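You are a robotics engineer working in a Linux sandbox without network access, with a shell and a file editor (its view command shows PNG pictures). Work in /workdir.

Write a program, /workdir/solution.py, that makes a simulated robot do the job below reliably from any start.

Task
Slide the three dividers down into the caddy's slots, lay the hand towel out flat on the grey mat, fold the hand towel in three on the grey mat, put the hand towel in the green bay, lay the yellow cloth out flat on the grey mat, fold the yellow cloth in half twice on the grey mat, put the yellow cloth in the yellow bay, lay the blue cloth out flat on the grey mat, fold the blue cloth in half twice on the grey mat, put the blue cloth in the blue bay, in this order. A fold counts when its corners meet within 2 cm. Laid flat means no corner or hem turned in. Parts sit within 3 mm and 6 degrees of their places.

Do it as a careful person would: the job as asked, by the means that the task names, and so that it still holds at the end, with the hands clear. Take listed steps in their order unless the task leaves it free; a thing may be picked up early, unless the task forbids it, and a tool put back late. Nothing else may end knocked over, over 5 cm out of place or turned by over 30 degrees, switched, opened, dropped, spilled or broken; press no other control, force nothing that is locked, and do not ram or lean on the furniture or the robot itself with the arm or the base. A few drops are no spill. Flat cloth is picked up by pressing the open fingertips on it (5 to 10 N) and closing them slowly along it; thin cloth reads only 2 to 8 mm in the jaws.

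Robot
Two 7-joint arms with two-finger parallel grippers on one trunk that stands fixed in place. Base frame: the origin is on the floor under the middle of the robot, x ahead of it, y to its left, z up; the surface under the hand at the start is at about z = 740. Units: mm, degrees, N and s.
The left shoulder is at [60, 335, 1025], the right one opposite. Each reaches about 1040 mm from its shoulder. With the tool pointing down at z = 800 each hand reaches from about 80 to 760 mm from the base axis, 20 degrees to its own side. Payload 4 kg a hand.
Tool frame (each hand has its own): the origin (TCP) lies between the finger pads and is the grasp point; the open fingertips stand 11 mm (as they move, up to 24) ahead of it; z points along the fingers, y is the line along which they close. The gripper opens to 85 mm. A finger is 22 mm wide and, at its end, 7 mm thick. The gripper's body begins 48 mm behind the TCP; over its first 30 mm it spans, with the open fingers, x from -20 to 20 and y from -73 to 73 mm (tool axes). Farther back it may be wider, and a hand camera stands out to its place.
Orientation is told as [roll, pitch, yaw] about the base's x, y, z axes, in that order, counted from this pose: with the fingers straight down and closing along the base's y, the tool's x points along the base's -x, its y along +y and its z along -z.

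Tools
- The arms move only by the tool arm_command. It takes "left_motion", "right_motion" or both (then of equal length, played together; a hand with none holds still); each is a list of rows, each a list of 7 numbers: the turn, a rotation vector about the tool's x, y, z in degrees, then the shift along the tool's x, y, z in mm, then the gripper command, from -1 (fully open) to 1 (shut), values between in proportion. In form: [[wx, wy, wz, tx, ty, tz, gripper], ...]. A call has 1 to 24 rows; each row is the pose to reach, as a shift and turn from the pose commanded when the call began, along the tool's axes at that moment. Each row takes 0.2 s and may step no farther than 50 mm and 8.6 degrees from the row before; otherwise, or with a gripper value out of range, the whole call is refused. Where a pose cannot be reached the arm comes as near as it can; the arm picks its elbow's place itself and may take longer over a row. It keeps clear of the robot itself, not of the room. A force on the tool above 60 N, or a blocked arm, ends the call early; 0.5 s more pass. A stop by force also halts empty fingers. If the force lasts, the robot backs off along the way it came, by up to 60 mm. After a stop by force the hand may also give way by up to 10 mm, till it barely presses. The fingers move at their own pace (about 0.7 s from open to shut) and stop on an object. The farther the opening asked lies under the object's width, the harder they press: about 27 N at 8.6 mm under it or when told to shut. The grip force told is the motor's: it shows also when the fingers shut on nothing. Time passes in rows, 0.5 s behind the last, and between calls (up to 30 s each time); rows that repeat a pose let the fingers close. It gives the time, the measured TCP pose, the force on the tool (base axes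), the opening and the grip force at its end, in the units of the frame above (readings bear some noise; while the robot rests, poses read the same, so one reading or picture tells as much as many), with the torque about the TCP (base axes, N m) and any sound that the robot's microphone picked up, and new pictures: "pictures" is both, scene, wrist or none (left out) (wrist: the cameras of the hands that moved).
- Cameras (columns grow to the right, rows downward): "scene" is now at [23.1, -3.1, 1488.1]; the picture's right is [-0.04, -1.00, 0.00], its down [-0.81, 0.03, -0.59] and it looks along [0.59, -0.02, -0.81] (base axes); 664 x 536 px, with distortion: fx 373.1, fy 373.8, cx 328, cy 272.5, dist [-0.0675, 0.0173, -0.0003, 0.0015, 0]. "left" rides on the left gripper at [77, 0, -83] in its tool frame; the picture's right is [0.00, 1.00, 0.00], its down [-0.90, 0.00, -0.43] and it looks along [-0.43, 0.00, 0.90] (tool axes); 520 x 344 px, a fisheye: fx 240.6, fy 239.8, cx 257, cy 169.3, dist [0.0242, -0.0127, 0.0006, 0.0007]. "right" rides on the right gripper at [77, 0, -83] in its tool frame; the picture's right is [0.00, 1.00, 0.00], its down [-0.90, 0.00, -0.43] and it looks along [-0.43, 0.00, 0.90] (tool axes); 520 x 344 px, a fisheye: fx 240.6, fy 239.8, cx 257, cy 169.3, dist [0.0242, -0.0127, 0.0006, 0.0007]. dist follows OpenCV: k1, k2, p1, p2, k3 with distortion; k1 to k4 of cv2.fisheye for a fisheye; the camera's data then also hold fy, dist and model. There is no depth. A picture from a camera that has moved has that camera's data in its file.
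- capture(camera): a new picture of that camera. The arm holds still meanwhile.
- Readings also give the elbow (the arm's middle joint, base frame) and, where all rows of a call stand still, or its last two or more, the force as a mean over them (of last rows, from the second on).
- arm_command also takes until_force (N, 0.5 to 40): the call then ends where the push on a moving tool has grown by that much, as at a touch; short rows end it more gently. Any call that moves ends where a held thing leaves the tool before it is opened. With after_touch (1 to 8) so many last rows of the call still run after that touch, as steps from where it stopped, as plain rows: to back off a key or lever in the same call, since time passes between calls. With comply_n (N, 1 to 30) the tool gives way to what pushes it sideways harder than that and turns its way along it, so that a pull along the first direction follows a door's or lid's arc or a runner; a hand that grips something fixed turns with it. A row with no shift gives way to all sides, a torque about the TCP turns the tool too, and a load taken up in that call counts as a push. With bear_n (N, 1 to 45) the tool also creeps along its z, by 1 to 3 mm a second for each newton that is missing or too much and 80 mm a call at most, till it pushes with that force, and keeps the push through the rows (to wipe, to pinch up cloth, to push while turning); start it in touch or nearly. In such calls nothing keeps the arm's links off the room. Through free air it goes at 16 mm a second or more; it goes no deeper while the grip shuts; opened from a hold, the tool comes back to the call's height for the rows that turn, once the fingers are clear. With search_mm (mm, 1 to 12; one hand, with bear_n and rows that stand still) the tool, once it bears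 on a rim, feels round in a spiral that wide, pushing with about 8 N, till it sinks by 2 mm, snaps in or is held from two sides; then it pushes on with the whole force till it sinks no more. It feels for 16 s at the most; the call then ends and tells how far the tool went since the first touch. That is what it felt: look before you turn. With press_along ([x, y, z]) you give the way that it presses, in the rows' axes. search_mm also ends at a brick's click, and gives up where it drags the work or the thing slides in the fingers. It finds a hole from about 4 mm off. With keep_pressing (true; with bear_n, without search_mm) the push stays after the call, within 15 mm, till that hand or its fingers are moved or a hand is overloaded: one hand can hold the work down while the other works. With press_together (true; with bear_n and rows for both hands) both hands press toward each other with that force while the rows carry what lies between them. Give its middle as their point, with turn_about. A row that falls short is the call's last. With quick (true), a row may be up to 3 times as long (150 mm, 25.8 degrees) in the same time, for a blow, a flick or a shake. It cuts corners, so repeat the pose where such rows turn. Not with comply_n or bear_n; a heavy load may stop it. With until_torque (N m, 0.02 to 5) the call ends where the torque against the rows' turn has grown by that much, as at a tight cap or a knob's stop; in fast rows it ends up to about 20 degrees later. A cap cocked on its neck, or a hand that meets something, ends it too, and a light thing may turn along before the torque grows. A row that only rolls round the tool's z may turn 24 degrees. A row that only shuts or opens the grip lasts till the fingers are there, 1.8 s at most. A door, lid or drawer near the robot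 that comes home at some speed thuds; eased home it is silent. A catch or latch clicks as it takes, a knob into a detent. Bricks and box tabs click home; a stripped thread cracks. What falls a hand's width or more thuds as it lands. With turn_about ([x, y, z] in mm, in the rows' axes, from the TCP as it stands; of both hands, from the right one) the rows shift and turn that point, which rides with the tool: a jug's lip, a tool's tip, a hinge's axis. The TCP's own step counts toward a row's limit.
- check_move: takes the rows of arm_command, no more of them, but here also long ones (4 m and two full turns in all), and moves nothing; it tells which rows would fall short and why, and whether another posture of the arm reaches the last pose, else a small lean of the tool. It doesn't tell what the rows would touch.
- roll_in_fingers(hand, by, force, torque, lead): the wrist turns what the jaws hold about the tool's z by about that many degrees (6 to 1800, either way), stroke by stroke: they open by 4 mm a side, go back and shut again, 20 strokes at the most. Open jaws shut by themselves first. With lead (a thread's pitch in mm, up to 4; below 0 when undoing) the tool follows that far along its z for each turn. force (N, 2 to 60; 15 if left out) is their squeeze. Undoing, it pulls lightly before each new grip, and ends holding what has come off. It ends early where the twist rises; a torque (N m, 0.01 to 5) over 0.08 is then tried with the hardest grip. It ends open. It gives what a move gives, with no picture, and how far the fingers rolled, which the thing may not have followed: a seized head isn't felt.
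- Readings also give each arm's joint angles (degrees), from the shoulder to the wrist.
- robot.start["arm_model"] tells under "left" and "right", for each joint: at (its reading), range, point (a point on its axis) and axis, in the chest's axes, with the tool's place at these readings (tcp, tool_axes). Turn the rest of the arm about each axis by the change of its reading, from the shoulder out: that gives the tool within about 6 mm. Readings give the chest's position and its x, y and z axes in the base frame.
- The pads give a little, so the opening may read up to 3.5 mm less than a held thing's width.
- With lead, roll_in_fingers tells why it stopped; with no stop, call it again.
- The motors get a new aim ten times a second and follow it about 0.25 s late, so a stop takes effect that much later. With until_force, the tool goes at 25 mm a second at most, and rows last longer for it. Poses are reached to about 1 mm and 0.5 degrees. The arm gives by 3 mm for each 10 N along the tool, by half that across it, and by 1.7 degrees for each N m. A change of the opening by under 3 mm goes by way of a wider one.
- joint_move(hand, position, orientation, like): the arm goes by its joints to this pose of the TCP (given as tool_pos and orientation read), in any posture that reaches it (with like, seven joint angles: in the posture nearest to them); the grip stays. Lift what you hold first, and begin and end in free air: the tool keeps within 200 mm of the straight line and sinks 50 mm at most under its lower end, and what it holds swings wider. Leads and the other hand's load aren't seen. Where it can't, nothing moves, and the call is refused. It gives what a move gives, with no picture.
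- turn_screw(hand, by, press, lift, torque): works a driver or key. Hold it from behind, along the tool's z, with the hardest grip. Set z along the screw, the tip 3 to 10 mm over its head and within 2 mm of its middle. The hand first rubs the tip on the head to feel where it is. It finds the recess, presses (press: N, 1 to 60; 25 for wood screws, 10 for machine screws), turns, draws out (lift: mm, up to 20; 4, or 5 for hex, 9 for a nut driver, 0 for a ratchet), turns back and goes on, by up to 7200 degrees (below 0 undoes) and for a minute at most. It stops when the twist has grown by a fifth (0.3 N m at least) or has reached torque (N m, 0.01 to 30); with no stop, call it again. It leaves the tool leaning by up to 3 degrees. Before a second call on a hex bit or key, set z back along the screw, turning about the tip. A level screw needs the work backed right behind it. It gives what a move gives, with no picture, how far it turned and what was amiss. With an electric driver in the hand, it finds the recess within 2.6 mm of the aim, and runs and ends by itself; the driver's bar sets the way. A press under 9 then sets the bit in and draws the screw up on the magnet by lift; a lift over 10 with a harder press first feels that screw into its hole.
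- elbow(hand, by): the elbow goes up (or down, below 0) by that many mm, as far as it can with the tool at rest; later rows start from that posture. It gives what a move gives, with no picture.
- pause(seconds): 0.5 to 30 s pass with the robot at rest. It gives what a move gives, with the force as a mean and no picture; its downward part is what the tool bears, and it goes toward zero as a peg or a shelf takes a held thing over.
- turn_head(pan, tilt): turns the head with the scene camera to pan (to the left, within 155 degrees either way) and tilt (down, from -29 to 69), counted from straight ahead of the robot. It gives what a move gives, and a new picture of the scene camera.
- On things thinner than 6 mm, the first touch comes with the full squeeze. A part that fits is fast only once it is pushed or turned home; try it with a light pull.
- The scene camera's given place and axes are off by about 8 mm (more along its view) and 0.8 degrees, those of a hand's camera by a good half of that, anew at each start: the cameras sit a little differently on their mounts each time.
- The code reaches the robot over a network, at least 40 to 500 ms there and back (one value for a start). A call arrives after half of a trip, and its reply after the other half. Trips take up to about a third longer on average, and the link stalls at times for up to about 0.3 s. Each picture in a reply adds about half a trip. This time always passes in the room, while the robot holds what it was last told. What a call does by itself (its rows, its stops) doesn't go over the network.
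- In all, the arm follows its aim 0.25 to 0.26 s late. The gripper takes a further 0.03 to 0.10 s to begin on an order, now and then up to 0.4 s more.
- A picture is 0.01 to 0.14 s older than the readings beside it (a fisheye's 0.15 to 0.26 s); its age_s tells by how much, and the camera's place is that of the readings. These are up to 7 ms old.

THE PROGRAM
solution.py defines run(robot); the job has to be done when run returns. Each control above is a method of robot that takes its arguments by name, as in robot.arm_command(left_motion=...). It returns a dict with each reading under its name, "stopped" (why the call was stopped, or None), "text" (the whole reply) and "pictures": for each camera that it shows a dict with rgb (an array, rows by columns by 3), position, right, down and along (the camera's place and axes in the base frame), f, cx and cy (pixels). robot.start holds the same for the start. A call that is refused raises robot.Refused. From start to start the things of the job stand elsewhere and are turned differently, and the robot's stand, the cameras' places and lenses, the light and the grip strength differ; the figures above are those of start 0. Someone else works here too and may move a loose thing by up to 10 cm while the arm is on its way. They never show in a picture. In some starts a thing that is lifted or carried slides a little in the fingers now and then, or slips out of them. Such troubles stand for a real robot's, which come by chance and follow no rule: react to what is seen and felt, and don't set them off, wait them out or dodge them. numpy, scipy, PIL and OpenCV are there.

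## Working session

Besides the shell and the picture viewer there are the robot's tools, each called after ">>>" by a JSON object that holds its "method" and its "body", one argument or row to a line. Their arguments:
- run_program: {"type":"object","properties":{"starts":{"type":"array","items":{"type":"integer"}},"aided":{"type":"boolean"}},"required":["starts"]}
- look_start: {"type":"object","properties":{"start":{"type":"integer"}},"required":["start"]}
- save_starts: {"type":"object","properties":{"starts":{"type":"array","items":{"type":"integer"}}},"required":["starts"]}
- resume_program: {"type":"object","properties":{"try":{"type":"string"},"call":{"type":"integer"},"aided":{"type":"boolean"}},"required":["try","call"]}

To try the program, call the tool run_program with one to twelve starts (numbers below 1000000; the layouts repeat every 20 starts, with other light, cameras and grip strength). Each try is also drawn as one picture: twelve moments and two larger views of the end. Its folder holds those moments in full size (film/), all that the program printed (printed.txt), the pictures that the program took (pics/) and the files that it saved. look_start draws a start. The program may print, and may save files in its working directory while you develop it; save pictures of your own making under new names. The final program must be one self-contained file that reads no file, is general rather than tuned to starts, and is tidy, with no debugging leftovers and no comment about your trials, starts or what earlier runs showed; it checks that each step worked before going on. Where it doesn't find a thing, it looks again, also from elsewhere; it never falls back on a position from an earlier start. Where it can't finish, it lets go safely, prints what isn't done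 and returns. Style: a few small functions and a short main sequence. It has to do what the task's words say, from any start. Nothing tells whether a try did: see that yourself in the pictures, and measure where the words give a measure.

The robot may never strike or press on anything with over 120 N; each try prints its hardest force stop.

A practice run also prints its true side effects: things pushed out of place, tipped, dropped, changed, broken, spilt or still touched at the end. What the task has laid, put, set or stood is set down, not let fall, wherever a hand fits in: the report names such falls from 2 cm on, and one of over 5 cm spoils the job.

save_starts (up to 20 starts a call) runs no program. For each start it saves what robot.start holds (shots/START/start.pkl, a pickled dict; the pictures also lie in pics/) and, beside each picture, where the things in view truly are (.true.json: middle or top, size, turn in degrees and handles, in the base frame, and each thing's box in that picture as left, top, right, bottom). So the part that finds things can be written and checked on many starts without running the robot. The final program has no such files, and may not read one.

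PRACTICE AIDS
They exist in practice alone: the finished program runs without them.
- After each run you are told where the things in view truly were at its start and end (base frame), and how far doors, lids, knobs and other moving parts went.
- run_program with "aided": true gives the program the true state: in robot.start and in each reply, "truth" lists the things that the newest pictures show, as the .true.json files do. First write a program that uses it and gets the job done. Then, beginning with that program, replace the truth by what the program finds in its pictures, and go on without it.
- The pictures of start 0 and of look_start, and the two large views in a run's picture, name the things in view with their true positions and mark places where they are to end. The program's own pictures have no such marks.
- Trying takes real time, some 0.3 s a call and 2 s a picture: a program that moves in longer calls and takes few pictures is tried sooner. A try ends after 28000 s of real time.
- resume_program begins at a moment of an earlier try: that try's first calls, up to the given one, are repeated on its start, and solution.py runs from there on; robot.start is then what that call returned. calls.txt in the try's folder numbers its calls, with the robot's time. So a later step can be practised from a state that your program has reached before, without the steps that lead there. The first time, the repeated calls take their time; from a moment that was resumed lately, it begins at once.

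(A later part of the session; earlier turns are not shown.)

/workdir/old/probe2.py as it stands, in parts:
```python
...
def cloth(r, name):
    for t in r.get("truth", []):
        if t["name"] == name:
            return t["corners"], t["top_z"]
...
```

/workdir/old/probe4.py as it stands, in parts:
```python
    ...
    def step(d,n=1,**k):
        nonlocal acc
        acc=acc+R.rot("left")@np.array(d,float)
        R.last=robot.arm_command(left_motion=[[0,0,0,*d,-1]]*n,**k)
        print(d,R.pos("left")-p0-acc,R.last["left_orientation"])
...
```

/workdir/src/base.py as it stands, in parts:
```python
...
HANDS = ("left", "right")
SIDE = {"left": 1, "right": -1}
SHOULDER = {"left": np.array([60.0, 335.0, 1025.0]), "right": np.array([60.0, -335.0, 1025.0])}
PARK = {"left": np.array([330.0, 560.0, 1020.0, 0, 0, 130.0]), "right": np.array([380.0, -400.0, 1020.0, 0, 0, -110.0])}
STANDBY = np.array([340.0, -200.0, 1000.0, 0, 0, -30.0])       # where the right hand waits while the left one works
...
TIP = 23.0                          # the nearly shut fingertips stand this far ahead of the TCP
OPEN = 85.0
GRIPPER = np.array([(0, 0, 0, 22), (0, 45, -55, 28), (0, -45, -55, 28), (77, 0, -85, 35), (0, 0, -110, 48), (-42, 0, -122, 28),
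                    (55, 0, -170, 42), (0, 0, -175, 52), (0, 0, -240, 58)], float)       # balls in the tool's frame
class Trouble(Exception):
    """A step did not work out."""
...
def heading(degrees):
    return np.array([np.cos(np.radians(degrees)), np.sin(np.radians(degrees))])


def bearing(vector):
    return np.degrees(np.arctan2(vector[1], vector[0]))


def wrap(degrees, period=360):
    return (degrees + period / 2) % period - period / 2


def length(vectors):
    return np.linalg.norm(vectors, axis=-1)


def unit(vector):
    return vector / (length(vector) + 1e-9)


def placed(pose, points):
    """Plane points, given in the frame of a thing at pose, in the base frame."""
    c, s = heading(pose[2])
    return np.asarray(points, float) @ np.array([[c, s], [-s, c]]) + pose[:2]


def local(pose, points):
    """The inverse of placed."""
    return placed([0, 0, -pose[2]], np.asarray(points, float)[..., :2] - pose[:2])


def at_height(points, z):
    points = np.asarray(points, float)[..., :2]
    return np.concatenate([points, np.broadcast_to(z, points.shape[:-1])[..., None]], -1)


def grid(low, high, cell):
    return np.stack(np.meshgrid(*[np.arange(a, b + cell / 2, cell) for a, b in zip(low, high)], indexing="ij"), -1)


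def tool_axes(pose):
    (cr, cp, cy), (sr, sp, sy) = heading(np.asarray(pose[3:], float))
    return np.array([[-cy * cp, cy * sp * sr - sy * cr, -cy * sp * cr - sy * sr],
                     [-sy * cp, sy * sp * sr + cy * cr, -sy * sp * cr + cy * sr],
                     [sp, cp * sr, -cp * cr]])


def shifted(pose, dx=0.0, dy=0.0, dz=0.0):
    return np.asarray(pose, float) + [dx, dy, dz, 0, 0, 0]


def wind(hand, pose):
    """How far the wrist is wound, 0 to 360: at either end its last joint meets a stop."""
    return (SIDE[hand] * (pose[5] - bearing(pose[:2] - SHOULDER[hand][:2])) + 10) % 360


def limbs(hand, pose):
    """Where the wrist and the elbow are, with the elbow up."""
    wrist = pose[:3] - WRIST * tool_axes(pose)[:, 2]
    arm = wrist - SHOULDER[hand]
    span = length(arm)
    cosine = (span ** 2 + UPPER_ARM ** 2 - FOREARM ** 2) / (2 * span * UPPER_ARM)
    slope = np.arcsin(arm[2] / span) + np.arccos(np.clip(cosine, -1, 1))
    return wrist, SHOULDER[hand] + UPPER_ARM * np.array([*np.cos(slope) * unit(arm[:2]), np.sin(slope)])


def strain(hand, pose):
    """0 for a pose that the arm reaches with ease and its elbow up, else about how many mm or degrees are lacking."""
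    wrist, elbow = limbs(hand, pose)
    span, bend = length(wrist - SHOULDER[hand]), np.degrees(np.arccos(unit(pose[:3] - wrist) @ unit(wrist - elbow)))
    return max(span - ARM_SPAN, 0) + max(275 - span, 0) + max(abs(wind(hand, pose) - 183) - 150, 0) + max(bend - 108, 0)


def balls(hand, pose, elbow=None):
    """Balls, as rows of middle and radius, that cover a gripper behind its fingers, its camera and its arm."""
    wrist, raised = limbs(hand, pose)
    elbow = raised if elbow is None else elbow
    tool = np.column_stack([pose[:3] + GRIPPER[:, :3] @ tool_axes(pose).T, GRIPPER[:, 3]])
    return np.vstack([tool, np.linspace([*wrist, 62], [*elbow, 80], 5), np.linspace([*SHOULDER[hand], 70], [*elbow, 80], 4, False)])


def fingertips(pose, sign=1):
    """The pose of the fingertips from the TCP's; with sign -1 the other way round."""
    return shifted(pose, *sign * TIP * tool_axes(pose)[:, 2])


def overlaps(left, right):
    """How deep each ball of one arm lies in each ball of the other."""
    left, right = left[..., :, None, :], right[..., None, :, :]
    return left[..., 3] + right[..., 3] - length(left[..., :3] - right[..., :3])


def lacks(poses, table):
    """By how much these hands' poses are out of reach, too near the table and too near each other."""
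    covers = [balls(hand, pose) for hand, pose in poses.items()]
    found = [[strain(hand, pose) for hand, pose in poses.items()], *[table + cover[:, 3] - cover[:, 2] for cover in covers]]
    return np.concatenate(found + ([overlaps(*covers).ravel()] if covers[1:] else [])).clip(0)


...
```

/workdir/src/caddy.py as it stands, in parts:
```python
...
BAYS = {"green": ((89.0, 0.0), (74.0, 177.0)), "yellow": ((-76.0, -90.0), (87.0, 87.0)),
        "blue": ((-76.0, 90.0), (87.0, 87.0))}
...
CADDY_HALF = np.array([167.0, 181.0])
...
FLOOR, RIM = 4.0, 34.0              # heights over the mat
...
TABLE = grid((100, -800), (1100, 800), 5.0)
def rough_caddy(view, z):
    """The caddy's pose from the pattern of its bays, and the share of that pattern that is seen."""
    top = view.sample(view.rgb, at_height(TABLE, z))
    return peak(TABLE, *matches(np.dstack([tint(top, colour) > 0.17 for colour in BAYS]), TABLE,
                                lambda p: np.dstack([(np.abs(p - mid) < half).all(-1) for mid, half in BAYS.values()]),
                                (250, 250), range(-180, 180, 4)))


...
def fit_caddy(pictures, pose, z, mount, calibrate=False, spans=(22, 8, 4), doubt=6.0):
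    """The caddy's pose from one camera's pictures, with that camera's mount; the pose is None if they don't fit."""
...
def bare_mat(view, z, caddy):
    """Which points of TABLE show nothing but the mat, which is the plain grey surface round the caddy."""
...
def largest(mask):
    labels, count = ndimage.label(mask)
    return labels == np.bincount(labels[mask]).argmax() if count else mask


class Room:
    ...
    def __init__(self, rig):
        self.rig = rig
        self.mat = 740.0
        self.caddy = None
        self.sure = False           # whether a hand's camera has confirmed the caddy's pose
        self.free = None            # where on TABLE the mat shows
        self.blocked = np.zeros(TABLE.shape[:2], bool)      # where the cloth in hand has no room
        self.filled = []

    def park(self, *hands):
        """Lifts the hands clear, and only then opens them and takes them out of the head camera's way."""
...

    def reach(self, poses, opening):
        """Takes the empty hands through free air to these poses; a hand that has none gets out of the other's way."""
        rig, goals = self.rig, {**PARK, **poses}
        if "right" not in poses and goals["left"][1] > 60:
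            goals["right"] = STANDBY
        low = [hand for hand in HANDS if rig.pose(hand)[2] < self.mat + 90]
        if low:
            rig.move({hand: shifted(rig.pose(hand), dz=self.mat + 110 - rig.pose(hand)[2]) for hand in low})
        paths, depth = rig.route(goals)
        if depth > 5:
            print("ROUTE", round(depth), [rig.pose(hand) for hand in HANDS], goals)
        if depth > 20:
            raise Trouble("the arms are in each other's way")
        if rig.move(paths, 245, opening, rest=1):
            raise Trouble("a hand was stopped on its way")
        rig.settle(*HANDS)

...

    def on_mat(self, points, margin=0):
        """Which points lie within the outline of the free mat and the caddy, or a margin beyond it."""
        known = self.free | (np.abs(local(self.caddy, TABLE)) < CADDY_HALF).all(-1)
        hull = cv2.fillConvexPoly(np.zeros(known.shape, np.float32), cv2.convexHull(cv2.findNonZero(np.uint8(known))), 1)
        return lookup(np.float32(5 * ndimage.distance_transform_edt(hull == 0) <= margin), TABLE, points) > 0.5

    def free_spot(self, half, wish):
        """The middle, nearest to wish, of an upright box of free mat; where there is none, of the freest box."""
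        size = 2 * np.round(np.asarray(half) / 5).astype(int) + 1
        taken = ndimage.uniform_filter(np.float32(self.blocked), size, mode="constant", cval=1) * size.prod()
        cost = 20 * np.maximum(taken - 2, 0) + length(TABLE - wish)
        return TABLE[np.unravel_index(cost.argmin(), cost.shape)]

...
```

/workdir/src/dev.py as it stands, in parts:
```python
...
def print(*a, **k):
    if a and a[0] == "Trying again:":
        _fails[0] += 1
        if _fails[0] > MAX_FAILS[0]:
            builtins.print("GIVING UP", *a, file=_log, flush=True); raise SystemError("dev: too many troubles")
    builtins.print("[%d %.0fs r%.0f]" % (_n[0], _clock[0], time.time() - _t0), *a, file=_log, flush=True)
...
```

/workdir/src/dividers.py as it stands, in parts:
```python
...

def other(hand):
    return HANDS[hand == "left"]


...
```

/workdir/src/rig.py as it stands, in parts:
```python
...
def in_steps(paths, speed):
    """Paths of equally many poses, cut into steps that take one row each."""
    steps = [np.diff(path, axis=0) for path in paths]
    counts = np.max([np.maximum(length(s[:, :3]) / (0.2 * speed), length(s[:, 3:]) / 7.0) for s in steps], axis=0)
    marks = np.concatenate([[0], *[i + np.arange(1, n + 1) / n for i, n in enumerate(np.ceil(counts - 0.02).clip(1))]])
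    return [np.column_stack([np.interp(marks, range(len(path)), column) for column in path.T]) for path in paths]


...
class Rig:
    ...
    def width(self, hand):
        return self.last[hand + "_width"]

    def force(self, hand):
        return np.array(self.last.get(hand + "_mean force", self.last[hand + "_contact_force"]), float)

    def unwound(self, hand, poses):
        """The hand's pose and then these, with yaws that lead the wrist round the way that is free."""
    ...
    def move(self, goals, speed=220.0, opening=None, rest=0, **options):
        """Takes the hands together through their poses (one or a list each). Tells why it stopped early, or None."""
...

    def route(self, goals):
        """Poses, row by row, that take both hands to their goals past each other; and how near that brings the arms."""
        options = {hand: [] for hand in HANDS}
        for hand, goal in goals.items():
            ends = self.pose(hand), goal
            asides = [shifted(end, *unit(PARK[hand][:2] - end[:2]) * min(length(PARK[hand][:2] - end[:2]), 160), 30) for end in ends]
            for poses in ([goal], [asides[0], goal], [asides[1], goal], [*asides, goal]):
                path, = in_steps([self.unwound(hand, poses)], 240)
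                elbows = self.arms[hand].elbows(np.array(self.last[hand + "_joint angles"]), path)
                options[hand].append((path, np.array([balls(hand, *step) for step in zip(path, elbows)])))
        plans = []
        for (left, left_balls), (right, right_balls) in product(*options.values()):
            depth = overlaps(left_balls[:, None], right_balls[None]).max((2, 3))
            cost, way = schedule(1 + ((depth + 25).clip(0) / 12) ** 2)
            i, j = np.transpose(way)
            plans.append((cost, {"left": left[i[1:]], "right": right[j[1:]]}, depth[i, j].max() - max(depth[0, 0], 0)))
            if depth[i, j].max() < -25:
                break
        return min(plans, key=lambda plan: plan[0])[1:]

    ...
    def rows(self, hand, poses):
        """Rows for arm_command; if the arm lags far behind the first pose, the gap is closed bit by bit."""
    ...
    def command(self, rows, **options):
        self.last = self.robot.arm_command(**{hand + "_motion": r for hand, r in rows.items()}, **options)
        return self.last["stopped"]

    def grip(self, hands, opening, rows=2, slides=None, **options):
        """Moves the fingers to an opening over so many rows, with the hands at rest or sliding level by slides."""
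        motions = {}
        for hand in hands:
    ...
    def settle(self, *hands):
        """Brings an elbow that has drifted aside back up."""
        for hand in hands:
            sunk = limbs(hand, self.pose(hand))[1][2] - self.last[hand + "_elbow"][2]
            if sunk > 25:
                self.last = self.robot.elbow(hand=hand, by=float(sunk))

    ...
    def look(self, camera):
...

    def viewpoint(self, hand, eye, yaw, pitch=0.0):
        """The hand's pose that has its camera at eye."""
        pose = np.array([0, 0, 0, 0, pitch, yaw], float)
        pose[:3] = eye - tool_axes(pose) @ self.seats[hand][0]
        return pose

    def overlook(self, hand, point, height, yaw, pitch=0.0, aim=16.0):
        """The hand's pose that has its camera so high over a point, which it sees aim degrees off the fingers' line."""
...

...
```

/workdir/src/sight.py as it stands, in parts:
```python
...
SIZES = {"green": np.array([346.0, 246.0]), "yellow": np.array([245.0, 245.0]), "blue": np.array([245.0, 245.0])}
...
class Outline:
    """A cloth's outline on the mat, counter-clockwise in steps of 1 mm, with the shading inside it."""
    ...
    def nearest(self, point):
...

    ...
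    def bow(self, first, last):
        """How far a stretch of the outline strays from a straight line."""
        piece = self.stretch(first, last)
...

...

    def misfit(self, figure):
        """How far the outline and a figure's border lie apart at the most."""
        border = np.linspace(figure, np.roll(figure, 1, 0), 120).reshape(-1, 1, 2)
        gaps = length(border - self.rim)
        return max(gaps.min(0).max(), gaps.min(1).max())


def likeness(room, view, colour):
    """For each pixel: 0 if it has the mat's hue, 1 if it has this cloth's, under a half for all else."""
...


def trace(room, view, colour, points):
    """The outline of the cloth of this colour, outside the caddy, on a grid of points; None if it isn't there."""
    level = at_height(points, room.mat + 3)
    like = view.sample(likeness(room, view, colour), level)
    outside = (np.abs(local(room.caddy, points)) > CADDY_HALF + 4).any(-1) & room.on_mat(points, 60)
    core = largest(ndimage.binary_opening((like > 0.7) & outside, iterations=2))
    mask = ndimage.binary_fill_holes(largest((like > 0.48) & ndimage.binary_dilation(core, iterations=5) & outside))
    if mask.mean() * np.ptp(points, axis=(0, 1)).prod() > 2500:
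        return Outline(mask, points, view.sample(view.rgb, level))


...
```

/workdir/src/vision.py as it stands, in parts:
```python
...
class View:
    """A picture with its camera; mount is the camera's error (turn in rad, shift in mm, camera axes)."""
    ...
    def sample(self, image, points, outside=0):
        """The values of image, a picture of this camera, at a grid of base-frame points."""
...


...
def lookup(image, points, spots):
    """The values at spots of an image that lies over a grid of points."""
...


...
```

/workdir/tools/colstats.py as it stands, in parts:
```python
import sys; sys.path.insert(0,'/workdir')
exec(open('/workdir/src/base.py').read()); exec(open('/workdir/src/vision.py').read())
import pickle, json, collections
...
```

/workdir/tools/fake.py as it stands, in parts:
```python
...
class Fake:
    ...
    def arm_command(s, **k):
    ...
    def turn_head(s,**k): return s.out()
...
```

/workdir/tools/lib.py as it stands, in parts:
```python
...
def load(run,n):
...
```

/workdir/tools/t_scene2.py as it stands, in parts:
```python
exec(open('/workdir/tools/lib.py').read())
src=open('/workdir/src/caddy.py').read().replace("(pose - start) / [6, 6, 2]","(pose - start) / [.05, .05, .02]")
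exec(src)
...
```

```bash
cd /workdir && mkdir -p old && cp -r src old/src_016 && python3 - <<'EOF'
import re
p='src/base.py'; s=open(p).read()
s=s.replace('''    """Balls, as rows of middle and radius, that cover a gripper behind its fingers, its camera and its arm."""
    wrist, raised = limbs(hand, pose)
    elbow = raised if elbow is None else elbow
    tool = np.column_stack([pose[:3] + GRIPPER[:, :3] @ tool_axes(pose).T, GRIPPER[:, 3]])
    return np.vstack([tool, np.linspace([*wrist, 62], [*elbow, 80], 5), np.linspace([*SHOULDER[hand], 70], [*elbow, 80], 4, False)])
''','''    """Balls, as rows of middle and radius, that cover a gripper and its arm; larger ones if the elbow isn't given."""
    wrist, raised = limbs(hand, pose)
    wrist, elbow = ([*wrist, 68], [*raised, 98]) if elbow is None else ([*wrist, 62], [*elbow, 80])
    tool = np.column_stack([pose[:3] + GRIPPER[:, :3] @ tool_axes(pose).T, GRIPPER[:, 3]])
    return np.vstack([tool, np.linspace(wrist, elbow, 5), np.linspace([*SHOULDER[hand], 70], elbow, 4, False)])
''')
s=s[:s.index('\n\ndef lacks(')]
s=s.replace('''def limbs(hand, pose):''','''def winding(hand, before, after):
    """By how much the short turn from one pose to another winds the wrist."""
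    swing = wrap(bearing(after[:2] - SHOULDER[hand][:2]) - bearing(before[:2] - SHOULDER[hand][:2]))
    return SIDE[hand] * (wrap(after[5] - before[5]) - swing)


def limbs(hand, pose):''')
s=s.replace('''def fingertips(pose, sign=1):
    """The pose of the fingertips from the TCP's; with sign -1 the other way round."""
    return shifted(pose, *sign * TIP * tool_axes(pose)[:, 2])
''','''def other(hand):
    return HANDS[hand == "left"]
''')
open(p,'w').write(s)

p='src/rig.py'; s=open(p).read()
s=s.replace('''                path, = in_steps([self.unwound(hand, poses)], 240)
                elbows = self.arms[hand].elbows(np.array(self.last[hand + "_joint angles"]), path)
                options[hand].append((path, np.array([balls(hand, *step) for step in zip(path, elbows)])))
''','''                path, = in_steps([self.unwound(hand, poses)], 240)
                options[hand].append((path, self.sweep(hand, path)))
''')
s=s.replace('''    def route(self, goals):''','''    def sweep(self, hand, path):
        """The arm's balls at each pose of a path."""
        elbows = self.arms[hand].elbows(np.array(self.last[hand + "_joint angles"]), path)
        return np.array([balls(hand, *step) for step in zip(path, elbows)])

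    def clash(self, goals):
        """How far the arms would run into each other on a move through these poses."""
        paths = dict(zip(goals, in_steps([self.unwound(hand, poses) for hand, poses in goals.items()], 240)))
        depth = overlaps(*[self.sweep(hand, paths.get(hand, [self.pose(hand)])) for hand in HANDS]).max((1, 2))
        return depth.max() - max(depth[0] - 5, 0)

    def route(self, goals):''')
s=s.replace('''        self.last = self.robot.arm_command(**{hand + "_motion": r for hand, r in rows.items()}, **options)
        return self.last["stopped"]
''','''        try:
            self.last = self.robot.arm_command(**{hand + "_motion": r for hand, r in rows.items()}, **options)
        except self.robot.Refused as refusal:
            raise Trouble(f"a move was refused: {refusal}") from None
        return self.last["stopped"]
''')
s=s.replace('''    def force(self, hand):''','''    def holds(self, hand):
        return self.opening[hand] == 0 and self.width(hand) > 0.7

    def force(self, hand):''')
s=s.replace('''    def viewpoint(self''','''    def head_views(self):
        """Views of the head's camera: as it stands, then to both sides, then straight ahead."""
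        for turn in (None, (25, 50), (-25, 50), (0, 54)):
            if turn or abs(self.last["head pan, tilt"][0]) > 12:
                pan, tilt = turn or (0, 54)
                self.last = self.robot.turn_head(pan=pan, tilt=tilt)
            yield self.look("scene")

    def viewpoint(self''').replace('as it stands, then to both sides, then straight ahead','straight ahead, to both sides, and ahead again')
open(p,'w').write(s)

p='src/caddy.py'; s=open(p).read()
a=s.index('    def reach(self'); b=s.index('    def on_mat(')
s=s[:a]+'''    def reach(self, poses, opening=None):
        """Takes the hands through free air to these poses; a hand that has none gets out of the other's way."""
        rig, goals = self.rig, {**PARK, **poses}
        if "right" not in poses and goals["left"][1] > 60:
            goals["right"] = STANDBY
        for attempt in range(3):
            low = [hand for hand in HANDS if rig.pose(hand)[2] < self.mat + 90]
            if low:
                rig.move({hand: shifted(rig.pose(hand), dz=self.mat + 110 - rig.pose(hand)[2]) for hand in low})
            paths, depth = rig.route(goals)
            if depth > 8 and attempt == 0:
                self.park(*[hand for hand in HANDS if not rig.holds(hand)])
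            elif depth > 12:
                raise Trouble("the arms are in each other's way")
            elif not rig.move(paths, 245, opening, rest=1):
                return rig.settle(*HANDS)
            elif "left the tool" not in rig.last["stopped"]:
                break
        raise Trouble("a hand was stopped on its way")

    def find_caddy(self):
        """Finds the caddy with the head's camera, turning the head if need be."""
        for view in self.rig.head_views():
            self.caddy, share = rough_caddy(view, self.mat + FLOOR)
            if share > 0.45:
                return
        raise Trouble("the caddy is not to be seen")

    def sight_caddy(self, hand):
        """Corrects the caddy's pose by a picture from a hand's camera, and gives that view."""
        picture = self.rig.picture(hand)
        pose, mount = fit_caddy([picture], self.caddy, self.mat + FLOOR, self.rig.mounts[hand])
        self.sure = pose is not None
        if not self.sure:
            raise Trouble("the caddy is not where it was")
        self.caddy = pose
        return View(picture, mount)

    def map_mat(self, view, hidden=False):
        """Notes where the mat is free, its faint printed lines included. What lies under a cloth is as it was."""
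        bare = bare_mat(view, self.mat, self.caddy)
        self.free = bare | ~ndimage.binary_opening(~bare, np.ones((3, 3)), border_value=1)
        self.blocked = np.where(hidden, self.blocked, ~self.free) | (np.abs(local(self.caddy, TABLE)) < CADDY_HALF + 3).all(-1)
        self.gaps = 5 * ndimage.distance_transform_edt(~self.blocked)

    def intrusions(self, cover):
        """How deep each of these balls lies in the mat or in what stands on it."""
        over = cover[:, 2] - self.mat
        return cover[:, 3] - np.minimum(over, np.hypot(lookup(self.gaps, TABLE, cover[:, :2]), (over - RIM - 4).clip(0)))

'''+s[b:]
s=s.replace('''        self.filled = []
''','''        self.gaps = None            # how far each point of TABLE is from a blocked one
        self.filled = []            # the slots that have their dividers
''')
open(p,'w').write(s)

p='src/sight.py'; s=open(p).read()
a=s.index('def trace(')
s=s[:a]+'''def trace(room, view, colour, points, rise=3.0):
    """The outline of the cloth of this colour, outside the caddy, on a grid of points so high over the mat; or None."""
    level = at_height(points, room.mat + rise)
    like = view.sample(likeness(room, view, colour), level)
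    outside = (np.abs(local(room.caddy, points)) > CADDY_HALF + 4).any(-1) & room.on_mat(points, 60)
    core = largest(ndimage.binary_opening((like > 0.7) & outside, iterations=2))
    mask = ndimage.binary_fill_holes(largest((like > 0.48) & ndimage.binary_dilation(core, iterations=5) & outside))
    if mask.mean() * np.ptp(points, axis=(0, 1)).prod() > 2500:
        return Outline(mask, points, view.sample(view.rgb, level))


def spot_cloth(room, colour):
    """A cloth's outline as the head's camera sees it, with the hands out of the way."""
    room.reach(PARK, OPEN)
    for view in room.rig.head_views():
        outline = trace(room, view, colour, TABLE)
        if outline:
            room.map_mat(view, ndimage.binary_dilation(outline.mask, iterations=5))
            return outline
    raise Trouble(f"the {colour} cloth is not to be seen")


def hover(room, rim, margin):
    """Takes the nearer hand's camera to where it sees all within a margin of these points from above. Gives the hand."""
    rig = room.rig
    hand = min(HANDS, key=lambda h: length(rim.mean(0) - SHOULDER[h][:2]))
    poses = []
    for yaw, pitch in product(range(0, 360, 15), (0, 10, 20)):
        low, high = np.percentile(local([0, 0, yaw], rim), (0, 100), axis=0)
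        middle, half = placed([0, 0, yaw], (low + high) / 2), (high - low) / 2 + margin
        poses.append(rig.overlook(hand, at_height(middle, room.mat), max(2.25 * half[0], 1.3 * half[1], 320), yaw, pitch, 9))
    room.reach({hand: min(poses, key=lambda p: 10 * strain(hand, p) + p[2] + 2 * abs(p[4] - 10)
                          + 0.5 * abs(wind(hand, p) - 200) + 0.3 * abs(wind(hand, p) - wind(hand, rig.pose(hand))))}, OPEN)
    return hand


def view_cloth(room, colour, rim=None):
    """A cloth's outline as a hand's camera sees it; rim is where it should be, if that is known."""
    for margin in (30, 50, 70, 90):
        rim = spot_cloth(room, colour).rim if rim is None else rim
        view, points = room.rig.look(hover(room, rim, margin)), grid(rim.min(0) - 130, rim.max(0) + 130, 1.0)
        outline = trace(room, view, colour, points)
        rim = outline and outline.rim
        if outline and not outline.mask[[0, -1]].any() and not outline.mask[:, [0, -1]].any():
            if view.sample(cv2.erode(view.clear, np.ones((7, 7)), borderValue=0), at_height(rim, room.mat + 3)[None]).min() > 0.5:
                layers = min(SIZES[colour].prod() / outline.area, 4)
                return trace(room, view, colour, points, 3 * layers) or outline
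    raise Trouble(f"the {colour} cloth is not to be seen whole")
'''
open(p,'w').write(s)
EOF
python3 -c "
import pickle,glob
st=pickle.load(open(glob.glob('/workdir/shots/*/start.pkl')[0],'rb')); print([k for k in st])
r=pickle.load(open('/workdir/runs/016_start204/v/0004.pkl','rb')) if glob.glob('/workdir/runs/016_start204/v/0004.pkl') else pickle.load(open(sorted(glob.glob('/workdir/runs/016_start204/v/*.pkl'))[1],'rb')); print(list(r[3]))"
```

```text
['stopped', 'text', 'clock', 'left_tool_pos', 'left_orientation', 'left_contact_force', 'left_wrist_torque', 'left_width', 'left_grasp_force', 'left_joint angles', 'left_elbow', 'right_tool_pos', 'right_orientation', 'right_contact_force', 'right_wrist_torque', 'right_width', 'right_grasp_force', 'right_joint angles', 'right_elbow', 'chest position', 'chest axes', 'head pan, tilt', 'pictures', 'arm_model']
['stopped', 'clock', 'left_tool_pos', 'left_orientation', 'left_contact_force', 'left_wrist_torque', 'left_width', 'left_grasp_force', 'left_joint angles', 'left_elbow', 'right_tool_pos', 'right_orientation', 'right_contact_force', 'right_wrist_torque', 'right_width', 'right_grasp_force', 'right_joint angles', 'right_elbow', "left joints allow a turn about the tool's z of", "right joints allow a turn about the tool's z of", 'chest position', 'chest axes', 'head pan, tilt']
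```

```bash
cd /workdir && python3 - <<'EOF'
p='src/caddy.py'; s=open(p).read()
s=s.replace('''            self.caddy, share = rough_caddy(view, self.mat + FLOOR)
            if share > 0.45:
                return
''','''            pose, share = rough_caddy(view, self.mat + FLOOR)
            if share > 0.45:
                self.caddy = pose
                return
''')
open(p,'w').write(s)
p='src/base.py'; s=open(p).read()
s=s.replace('''def at_height(''','''def box(middle, way, depth, breadth):
    """The corners of a rectangle that is so deep along way."""
    return placed([*middle, way], np.array([(1, 1), (-1, 1), (-1, -1), (1, -1)]) * (depth / 2, breadth / 2))


def at_height(''')
open(p,'w').write(s)
p='src/sight.py'; s=open(p).read()
s=s.replace('''    def misfit(self, figure):
        """How far the outline and a figure's border lie apart at the most."""
        border = np.linspace(figure, np.roll(figure, 1, 0), 120).reshape(-1, 1, 2)
''','''    def sides(self):
        """The lengths of the figure's sides, along y and along x in turn."""
        figure = self.figure(90)
        return length(figure - np.roll(figure, 1, 0))

    def misfit(self):
        """How far the outline and the figure's border lie apart at the most."""
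        figure = self.figure(90)
        border = np.linspace(figure, np.roll(figure, 1, 0), 120).reshape(-1, 1, 2)
''')
s+='''

def view_bay(room, colour):
    """A view from above into a bay, which also corrects the caddy's pose."""
    if not room.sure:
        room.reach(PARK, OPEN)
        room.find_caddy()
    middle, half = BAYS[colour]
    return room.sight_caddy(hover(room, box(placed(room.caddy, middle), room.caddy[2], *np.multiply(half, 2)), 40))
'''
open(p,'w').write(s)
EOF
cat > src/cloth.py <<'EOF'


# ---------------------------------------------------------------- handling cloth

HEM = 50.0                          # so much of the cloth stands up between the fingers in a pinch at its edge
ASIDE = 15.0                        # a pinch's distance from a corner
WORK = np.array([405.0, 130.0])     # cloth is laid out as near to here as there is room
# Where the fingers meet, the line that they close along, and their first opening. With a slant, the hand leans
# outward by so much and only the outer finger slides; without one, both do.
Pinch = namedtuple("Pinch", "point outward jaw slant")


def at_edge(point, outward, hem=HEM, slant=4.0):
    """A pinch with one finger on the cloth and one on the mat beside it."""
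    return Pinch(point - hem * heading(outward), outward, hem + 8, slant)


def leans_to(aim):
    """The way that an aim leans, as a vector; an aim is a pose of the fingertips."""
    return np.sign(aim[3]) * heading(aim[5] - 90)


def centre(aims):
    return np.mean([aim[:2] for aim in aims.values()], 0)


def fingertips(pose, sign=1):
    """The pose of the fingertips from the TCP's; with sign -1 the other way round."""
    return shifted(pose, *sign * TIP * tool_axes(pose)[:, 2])


def lacks(room, poses):
    """By how much these hands' poses are out of reach, too near the things in the room and too near each other."""
    covers = [balls(hand, pose) for hand, pose in poses.items()]
    found = [[strain(hand, pose) for hand, pose in poses.items()], room.intrusions(np.vstack([cover[1:9] for cover in covers]))]
    return np.concatenate(found + ([overlaps(*covers).ravel()] if covers[1:] else [])).clip(0)


def leaning(room, aims, roll_cost=1.0):
    """Poses that have the fingertips at their aims and lean otherwise only if they must; and how awkward they are."""
    def poses(leans):
        return {hand: fingertips(aims[hand] + [0, 0, 0, *lean, 0], -1) for hand, lean in zip(aims, leans.reshape(-1, 2))}

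    costs = np.tile([roll_cost / 4, 1 / 4], len(aims))
    fit = least_squares(lambda leans: np.concatenate([2 * lacks(room, poses(leans)), costs * leans]),
                        np.full(len(costs), 3.0) * (costs < 1), x_scale=1.0, ftol=1e-3, max_nfev=25)
    return poses(fit.x), length(fit.fun)


def course(aims, keys, way):
    """Aims for hands that move as one. A key is their middle's x, y and height, their turn, and their lean toward way."""
    keys = np.array(keys, float)
    steps = np.vstack([keys[:1], *[np.linspace(a, b, 2 + int(abs(b[3] - a[3]) / 35))[1:] for a, b in zip(keys, keys[1:])]])
    return [{hand: np.array([*placed([x, y, turn], aim[:2] - centre(aims)), aim[2] + height,
                             lean * np.sign(wrap(aim[5] + keys[-1, 3] - way)), 0, aim[5] + turn]) for hand, aim in aims.items()}
            for x, y, height, turn, lean in steps]


def slope(end, way, turn, hang, run, lean):
    """Keys that let hanging cloth come to rest, and then lay it down along way over a run that ends at end."""
    heights = [hang + 30] * 3 + [*np.linspace(hang + 10, 17, 5)]
    return [(*end - (1 - k) * run * heading(way), height, turn, lean * (0.3 + 0.7 * k))
            for k, height in zip((0, 0, 0, 0, 0.25, 0.5, 0.75, 1), heights)]


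def site(room, way, depth, breadth):
    """The middle of a free place for a cloth that is so deep along way."""
    return room.free_spot(np.abs(placed([0, 0, way], (depth / 2, breadth / 2))) + (15, 70), WORK)


def free_turn(hand, aim, point, yaw):
    """The turn that takes a hand from an aim to this yaw at point, the way round that its wrist allows."""
    goal = np.array([*point, 0, 0, 0, yaw])
    return wrap(yaw - aim[5]) + SIDE[hand] * (wind(hand, goal) - wind(hand, aim) - winding(hand, aim, goal))


def plan(room, pinches, route, orders=None):
    """The best aims for these pinches, and what speaks against them; route gives the course that follows from aims."""
    plans = []
    for order, turns in product(orders or permutations(HANDS, len(pinches)), product((90, -90), repeat=len(pinches))):
        aims, cost = {}, 0
        for hand, turn, (point, outward, jaw, slant) in zip(order, turns, pinches):
            aims[hand] = np.array([*point, room.mat, slant * turn / 90, 0, outward + turn])
            under = placed([*point - leans_to(aims[hand]) * -jaw / 2, outward], grid((-1, -1), (1, 1), 0.25) * (jaw / 2 + 13, 14))
            cost += 100 * lookup(np.float32(room.blocked), TABLE, under).mean()
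            cost += 0.01 * abs(wind(hand, aims[hand]) - wind(hand, room.rig.pose(hand)))
        if all(strain(hand, aim) < 250 and 28 < wind(hand, aim) < 338 for hand, aim in aims.items()):
            steps = [aims, *route(aims)]
            for hand, aim in aims.items():
                winds = wind(hand, aim) + np.cumsum([winding(hand, a[hand], b[hand]) for a, b in zip(steps, steps[1:])])
                cost += max(np.abs(winds - 183).max() - 145, 0) / 2
            cost += leaning(room, aims, 20)[1] + 0.3 * sum(leaning(room, step)[1] for step in steps[:-6:-4])
            plans.append((cost, aims))
    return min(plans, key=lambda found: found[0], default=(np.inf, None))


def pinch(room, aims, jaw, force=10):
    """Presses the open fingertips on the cloth, shuts them slowly and lifts a little."""
    rig, receded = room.rig, 0.0022 * max(jaw ** 2 - 2500, 0)
    poses = {hand: shifted(pose, *leans_to(aims[hand]) * jaw / 2, -receded) for hand, pose in leaning(room, aims, 20)[0].items()}
    room.reach({hand: shifted(pose, dz=65) for hand, pose in poses.items()}, jaw)
    if rig.move({hand: shifted(pose, dz=26) for hand, pose in poses.items()}, 120):
        raise Trouble("a hand was stopped on its way to the cloth")
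    rig.move({hand: shifted(pose, dz=1) for hand, pose in poses.items()}, 25, until_force=5)
    rig.grip(aims, jaw, rows=3, bear_n=force)
    for _ in range(3):
        rig.opening.update({hand: min(rig.width(hand), jaw) for hand in aims})
        slides = {hand: -leans_to(aim) * rig.opening[hand] / 2 for hand, aim in aims.items()}
        if not rig.grip(aims, 0, max(int(max(rig.opening[hand] for hand in aims) / 4.5), 1), slides, bear_n=force):
            break
    rig.move({hand: shifted(rig.pose(hand), dz=13) for hand in aims}, 60, rest=1)
    check_hold(rig, aims)


def check_hold(rig, hands):
    if not all(rig.holds(hand) for hand in hands):
        raise Trouble("the cloth is not in the fingers")


def carry(room, steps, speed, **options):
    """Takes the fingertips, with the cloth in them, through a course; a wrist that would meet its stop turns less."""
    rig = room.rig
    rig.settle(*steps[0])
    goals = {hand: [rig.pose(hand)] for hand in steps[0]}
    for aims in steps:
        for hand, aim in aims.items():
            there = wind(hand, goals[hand][-1]) + winding(hand, goals[hand][-1], aim)
            aim[5] += SIDE[hand] * (np.clip(there, 36, 330) - there)
        for hand, pose in leaning(room, aims)[0].items():
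            goals[hand].append(pose)
    goals = {hand: poses[1:] for hand, poses in goals.items()}
    if rig.clash(goals) > 8:
        raise Trouble("the arms would meet")
    stopped = rig.move(goals, speed, **options)
    check_hold(rig, goals)
    if stopped and "until_force" not in options:
        raise Trouble("a hand was stopped with the cloth")


def lay(room, steps, speed, gape=30):
    """Carries the cloth through a course and lets go; each hand draws off the way it leans, and the hem falls that way."""
    rig = room.rig
    carry(room, steps, speed, rest=1)
    rig.grip(steps[-1], gape, rows=1)
    rig.move({hand: [shifted(rig.pose(hand), *ahead * leans_to(aim), up) for ahead, up in ((15, 30), (25, 90))]
              for hand, aim in steps[-1].items()}, 150)


def shift(room, pinches, route, speed, orders=None, force=10, gape=30):
    """Pinches the cloth, carries it along a route and lets go."""
    cost, aims = plan(room, pinches, route, orders)
    if cost > 30:
        raise Trouble("the cloth lies awkwardly")
    pinch(room, aims, pinches[0].jaw, force)
    lay(room, route(aims), speed, gape)


# ---------------------------------------------------------------- spreading

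def detour(room, start, end):
    """A point that leads from start to end round the caddy, as far as that is worth the way."""
    def cost(via):
        line = np.vstack([np.linspace(start, via, 30), np.linspace(via, end, 30)])
        over = (np.abs(local(room.caddy, line)) < CADDY_HALF + 45).all(1).mean()
        return (length(via - start) + length(end - via)) * (1 + 3 * over)

    corners = box(room.caddy[:2], room.caddy[2], *2 * CADDY_HALF + 120)
    return min([(start + end) / 2, *corners[corners[:, 0] > 300]], key=cost)


def drawing_out(room, colour, aims):
    """The course on which one hand lets the cloth hang and draws it out along the mat, which brings a corner out."""
    (hand, aim), = aims.items()
    hang = length(SIZES[colour]) - HEM
    run = min(hang + 130, 470 if hand == "left" else 370)
    end = room.free_spot((100, run / 2 + 30), WORK) + (0, run / 2)
    turn, via = free_turn(hand, aim, end, 180 * (aim[3] <= 0)), detour(room, aim[:2], end - (0, run))
    return course(aims, [(*aim[:2], hang / 2, 0, 0), (*aim[:2], hang + 45, 0, 0), (*via, hang + 45, turn / 2, 0),
                         *slope(end, 90, turn, hang, run, 30)], 90)


def spread_by_one(room, colour, aims):
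    steps, depth = drawing_out(room, colour, aims), length(SIZES[colour])
    lay(room, steps, 220)
    return box(centre(steps[-1]) + (0, HEM - depth / 2), 90, depth, 180)


def line_of(aims):
    """The way from the right hand to the left one, and their distance."""
    apart = (aims["left"] - aims["right"])[:2]
    return 90 + wrap(bearing(apart) - 90), length(apart)


def abreast(aims, span):
    """Two hands' aims, but so far apart and with the fingers closing across the line through them."""
    line = line_of(aims)[0]
    return {hand: np.array([*centre(aims) + SIDE[hand] * span / 2 * heading(line), *aim[2:5], aim[5] + wrap(line - aim[5], 180)])
            for hand, aim in aims.items()}


def laying_out(room, colour, aims, first):
    """The course from a first key on which two hands lay the cloth out; and where it then lies.

    Thin cloth is laid with its pinched hems pointing back, for only then do they fall outward.
    """
    (long, short), (line, span) = SIZES[colour], line_of(aims)
    depth = short if span > 255 else long if abs(span + 2 * ASIDE - short) < 16 else length(SIZES[colour]) - 20
    reverse = long == short and sum(map(leans_to, aims.values())) @ heading(line - 90) > 0.5
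    goal, way, run = (90, 0, 225) if span > 255 else (180, -90, 275) if reverse else (0, -90, 345)
    breadth = max(span + 2 * ASIDE, short)
    middle = site(room, way, depth, breadth)
    keys = slope(middle + (depth / 2 - HEM) * heading(way), way, goal - line, depth - HEM, run, 45)
    return course(aims, [first, *keys], way), box(middle, way, depth, breadth)


def spread_by_two(room, colour, aims):
    """Lets the cloth hang from two pinches, draws it taut between them and lays it out along the mat."""
    (line, span), hang = line_of(aims), length(SIZES[colour]) - HEM
    middle, spot, turn = centre(aims), room.free_spot((120, 150), WORK + (0, 90)), np.clip(line, 45, 135) - line
    keys = [(*middle + (spot - middle) * k ** 2, hang * min(1.4 * k, 1), turn * k ** 2, 0) for k in (0.35, 0.7, 1)]
    carry(room, course(abreast(aims, max(span - 12, 125)), keys, 0), 220)
    carry(room, course(abreast(aims, hang), keys[-1:], 0), 25, until_force=2)
    span = line_of({hand: fingertips(room.rig.pose(hand)) for hand in HANDS})[1] - 7
    steps, rim = laying_out(room, colour, abreast(aims, span), keys[-1])
    lay(room, steps, 190)
    return rim


def edge_holds(colour, outline):
    """For a nearly flat cloth: the ends of each edge, worth more if it is whole and has a corner that is turned in."""
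    figure = outline.figure(90)
    for a, b in zip(figure, np.roll(figure, -1, 0)):
        blunt = max(length(outline.nearest(corner) - corner) for corner in (a, b))
        worth = 10 * np.exp(min(blunt, 12) / 3 - np.abs(length(b - a) - SIZES[colour]).min() / 12)
        yield worth, [at_edge(point, bearing(b - a) - 90) for point in (a + 19 * unit(b - a), b - 19 * unit(b - a))]


def corner_holds(colour, outline):
    """Pairs of corners, and corners with a stretch of edge, each with how likely lifting them is to spread the cloth."""
    corners, (long, short), aside = outline.corners()[:6], SIZES[colour], int(ASIDE) + 1
    for a, b in combinations(corners, 2):
        span, line = length(a.tip - b.tip), bearing(a.tip - b.tip)
        ends = [min(c.at - aside, c.at + aside, key=lambda at: abs(heading(outline.edge(at)[1] - line)[0])) for c in (a, b)]
        straight = outline.bow(a.at, a.at + int(wrap(b.at - a.at, len(outline.rim)))) < 16
        edge = 8 if straight and abs(span - short) < 14 else 5 if straight and abs(span - long) < 14 else 0.3 if span > long + 14 else 1
        if span > 130:
            yield (a.score + 0.08) * (b.score + 0.08) * edge, [at_edge(*outline.edge(at)) for at in ends]
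    for corner, k in product(corners[:3], (1, -1)):
        runs = [run for run in range(150, 240, 15) if outline.bow(corner.at, corner.at + k * run) < 11]
        if runs:
            yield 0.6 * corner.score ** 1.5 * runs[-1] / 200, [at_edge(*outline.edge(corner.at + k * r)) for r in (aside, runs[-1] - 14)]


def holds(colour, outline):
    """Ways to take hold of a cloth that is to be spread, as their worth and their pinches."""
    share, misfit, corners = outline.area / SIZES[colour].prod(), outline.misfit(), outline.corners()[:3]
    for corner, k in product(corners, (16, -16)):
        yield 0.12 * (corner.score + 0.08), [at_edge(*outline.edge(corner.at + k))]
    if share > 0.86 and misfit < 30:
        yield from edge_holds(colour, outline)
    elif share < 0.56 and misfit < 15:          # folded: only its top layer is taken
        for corner in corners:
            outward = outline.edge(corner.at)[1]
            yield corner.score + 0.2, [Pinch(corner.tip - 68 * heading(outward), outward, 44, 4)]
    else:
        yield from corner_holds(colour, outline)


def spread(room, colour, outline):
    """Lifts the cloth by the most promising one or two places and lays it out again. Tells where it lies."""
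    def route(aims):
        if len(aims) == 1:
            return drawing_out(room, colour, aims)
        return laying_out(room, colour, abreast(aims, line_of(aims)[1]), (*centre(aims), 200, 0, 0))[0]

    options = [(worth * room.chance.lognormal(0, 0.3), pinches) for worth, pinches in holds(colour, outline)]
    best, choice = 0, None
    for worth, pinches in sorted(options, key=lambda option: -option[0]):
        if worth > best:
            cost, aims = plan(room, pinches, route)
            if worth * np.exp(-cost / 12) > best:
                best, choice = worth * np.exp(-cost / 12), (aims, pinches[0].jaw)
    if choice is None:
        raise Trouble(f"the {colour} cloth is out of reach")
    pinch(room, *choice)
    return (spread_by_two if len(choice[0]) == 2 else spread_by_one)(room, colour, choice[0])


def put_down(room, colour):
    """Ends a move that went wrong: cloth that is still aloft is laid down by one hand."""
    rig = room.rig
    aloft = [hand for hand in HANDS if rig.holds(hand) and rig.pose(hand)[2] > room.mat + 80][:1]
    shut = [hand for hand in HANDS if rig.opening[hand] < 20 and hand not in aloft]
    if shut:
        rig.grip(shut, 45, rows=1)
    for hand in aloft:
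        room.reach({hand: rig.pose(hand)})
        spread_by_one(room, colour, {hand: np.array([*fingertips(rig.pose(hand))[:2], room.mat, 0, 0, rig.pose(hand)[5]])})


# ---------------------------------------------------------------- folding and stowing

def crease(outline, way, share, jaw=48):
    """Pinches near both ends of a line across way, this share of the way from the rear edge; the cloth's depth and breadth."""
    rear_left, rear_right, front_right, front_left = outline.figure(way)
    left, right = rear_left + share * (front_left - rear_left), rear_right + share * (front_right - rear_right)
    pinches = [Pinch(end + k * ASIDE * unit(left - right), bearing(left - right) - 90, jaw, 0) for end, k in ((left, -1), (right, 1))]
    return pinches, length(front_left + front_right - rear_left - rear_right) / 2, length(left - right)


def fold_in_half(room, colour, outline, way=-90, jaw=48, force=10):
    """Lifts the cloth by its middle line and lays both halves down together, with the fold toward way."""
    pinches, depth, breadth = crease(outline, way, 0.5, jaw)
    hang, middle = (depth - jaw) / 2, site(room, way, depth / 2, breadth)
    keys = slope(middle + (depth / 4 - jaw / 2) * heading(way), way, way - pinches[0].outward, hang, hang + 35, 30)
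    keys = [(*key[:3], wrap(key[3]), key[4]) for key in keys]
    shift(room, pinches, lambda aims: course(aims, [(*centre(aims), k * hang, 0, 0) for k in (0.6, 1.2)] + keys, way), 115, force=force)
    return box(middle, way, depth / 2, breadth)


def fold_in_three(room, colour, outline):
    """Lifts the towel by the line at a third, lays its long part out and turns the rest back onto that."""
    pinches, depth, breadth = crease(outline, 90, 1 / 3)
    middle, turn, hang = site(room, 90, depth / 3, breadth) + (0, 30), wrap(90 - pinches[0].outward), depth * 2 / 3 - 22
    x, tail = middle - (0, depth / 6)
    path = [*[(-40, hang + 25, 0)] * 3, (-40, hang + 8, 0), (70, 138, 0), (185, 60, 0), (150, 88, 5), (118, 100, 10),
            (75, 76, 20), (42, 48, 28), (20, 24, 30)]
    keys = [(x, tail + ahead, height, turn, lean) for ahead, height, lean in path]
    shift(room, pinches, lambda aims: course(aims, [(*centre(aims), k * hang, 0, 0) for k in (0.5, 0.8)] + keys, -90), 120)
    return box(middle, 90, depth / 3, breadth)


def stow_towel(room, colour, outline):
    """Carries the folded towel by both ends and sets it down in its bay."""
    def route(aims):
        turn, high = along - line_of(aims)[0], RIM + 60
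        steps = course(aims, [(*centre(aims), high, 0, 6), *[(*bay, high, turn, 10)] * 3, (*bay, FLOOR + 20, turn, 20)], along)
        return [{hand: aim * [1, 1, 1, SIDE[hand], 1, 1] for hand, aim in step.items()} for step in steps]

    view_bay(room, colour)
    bay, along, figure = placed(room.caddy, BAYS[colour][0]), 90 + wrap(room.caddy[2], 180), outline.figure(0)
    ends = [at_edge(outline.nearest((a + b) / 2), bearing(b - a) - 90, 45) for a, b in (figure[:2], figure[2:])]
    shift(room, ends, route, 120, [("right", "left")], gape=40)
EOF
sed -i 's/placed(\[\*point - leans_to(aims\[hand\]) \* -jaw \/ 2, outward\]/placed([*point + leans_to(aims[hand]) * jaw \/ 2, outward]/' src/cloth.py && grep -n "under = " src/cloth.py
python3 - <<'EOF'
p='/workdir/src/caddy.py'; s=open(p).read()
s=s.replace('''        self.filled = []            # the slots that have their dividers
''','''        self.filled = []            # the slots that have their dividers
        self.chance = np.random.default_rng(0)      # varies the choice of holds, so that a bad one is not tried for ever
''')
open(p,'w').write(s)
EOF
```

```text
84:            under = placed([*point + leans_to(aims[hand]) * jaw / 2, outward], grid((-1, -1), (1, 1), 0.25) * (jaw / 2 + 13, 14))
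```

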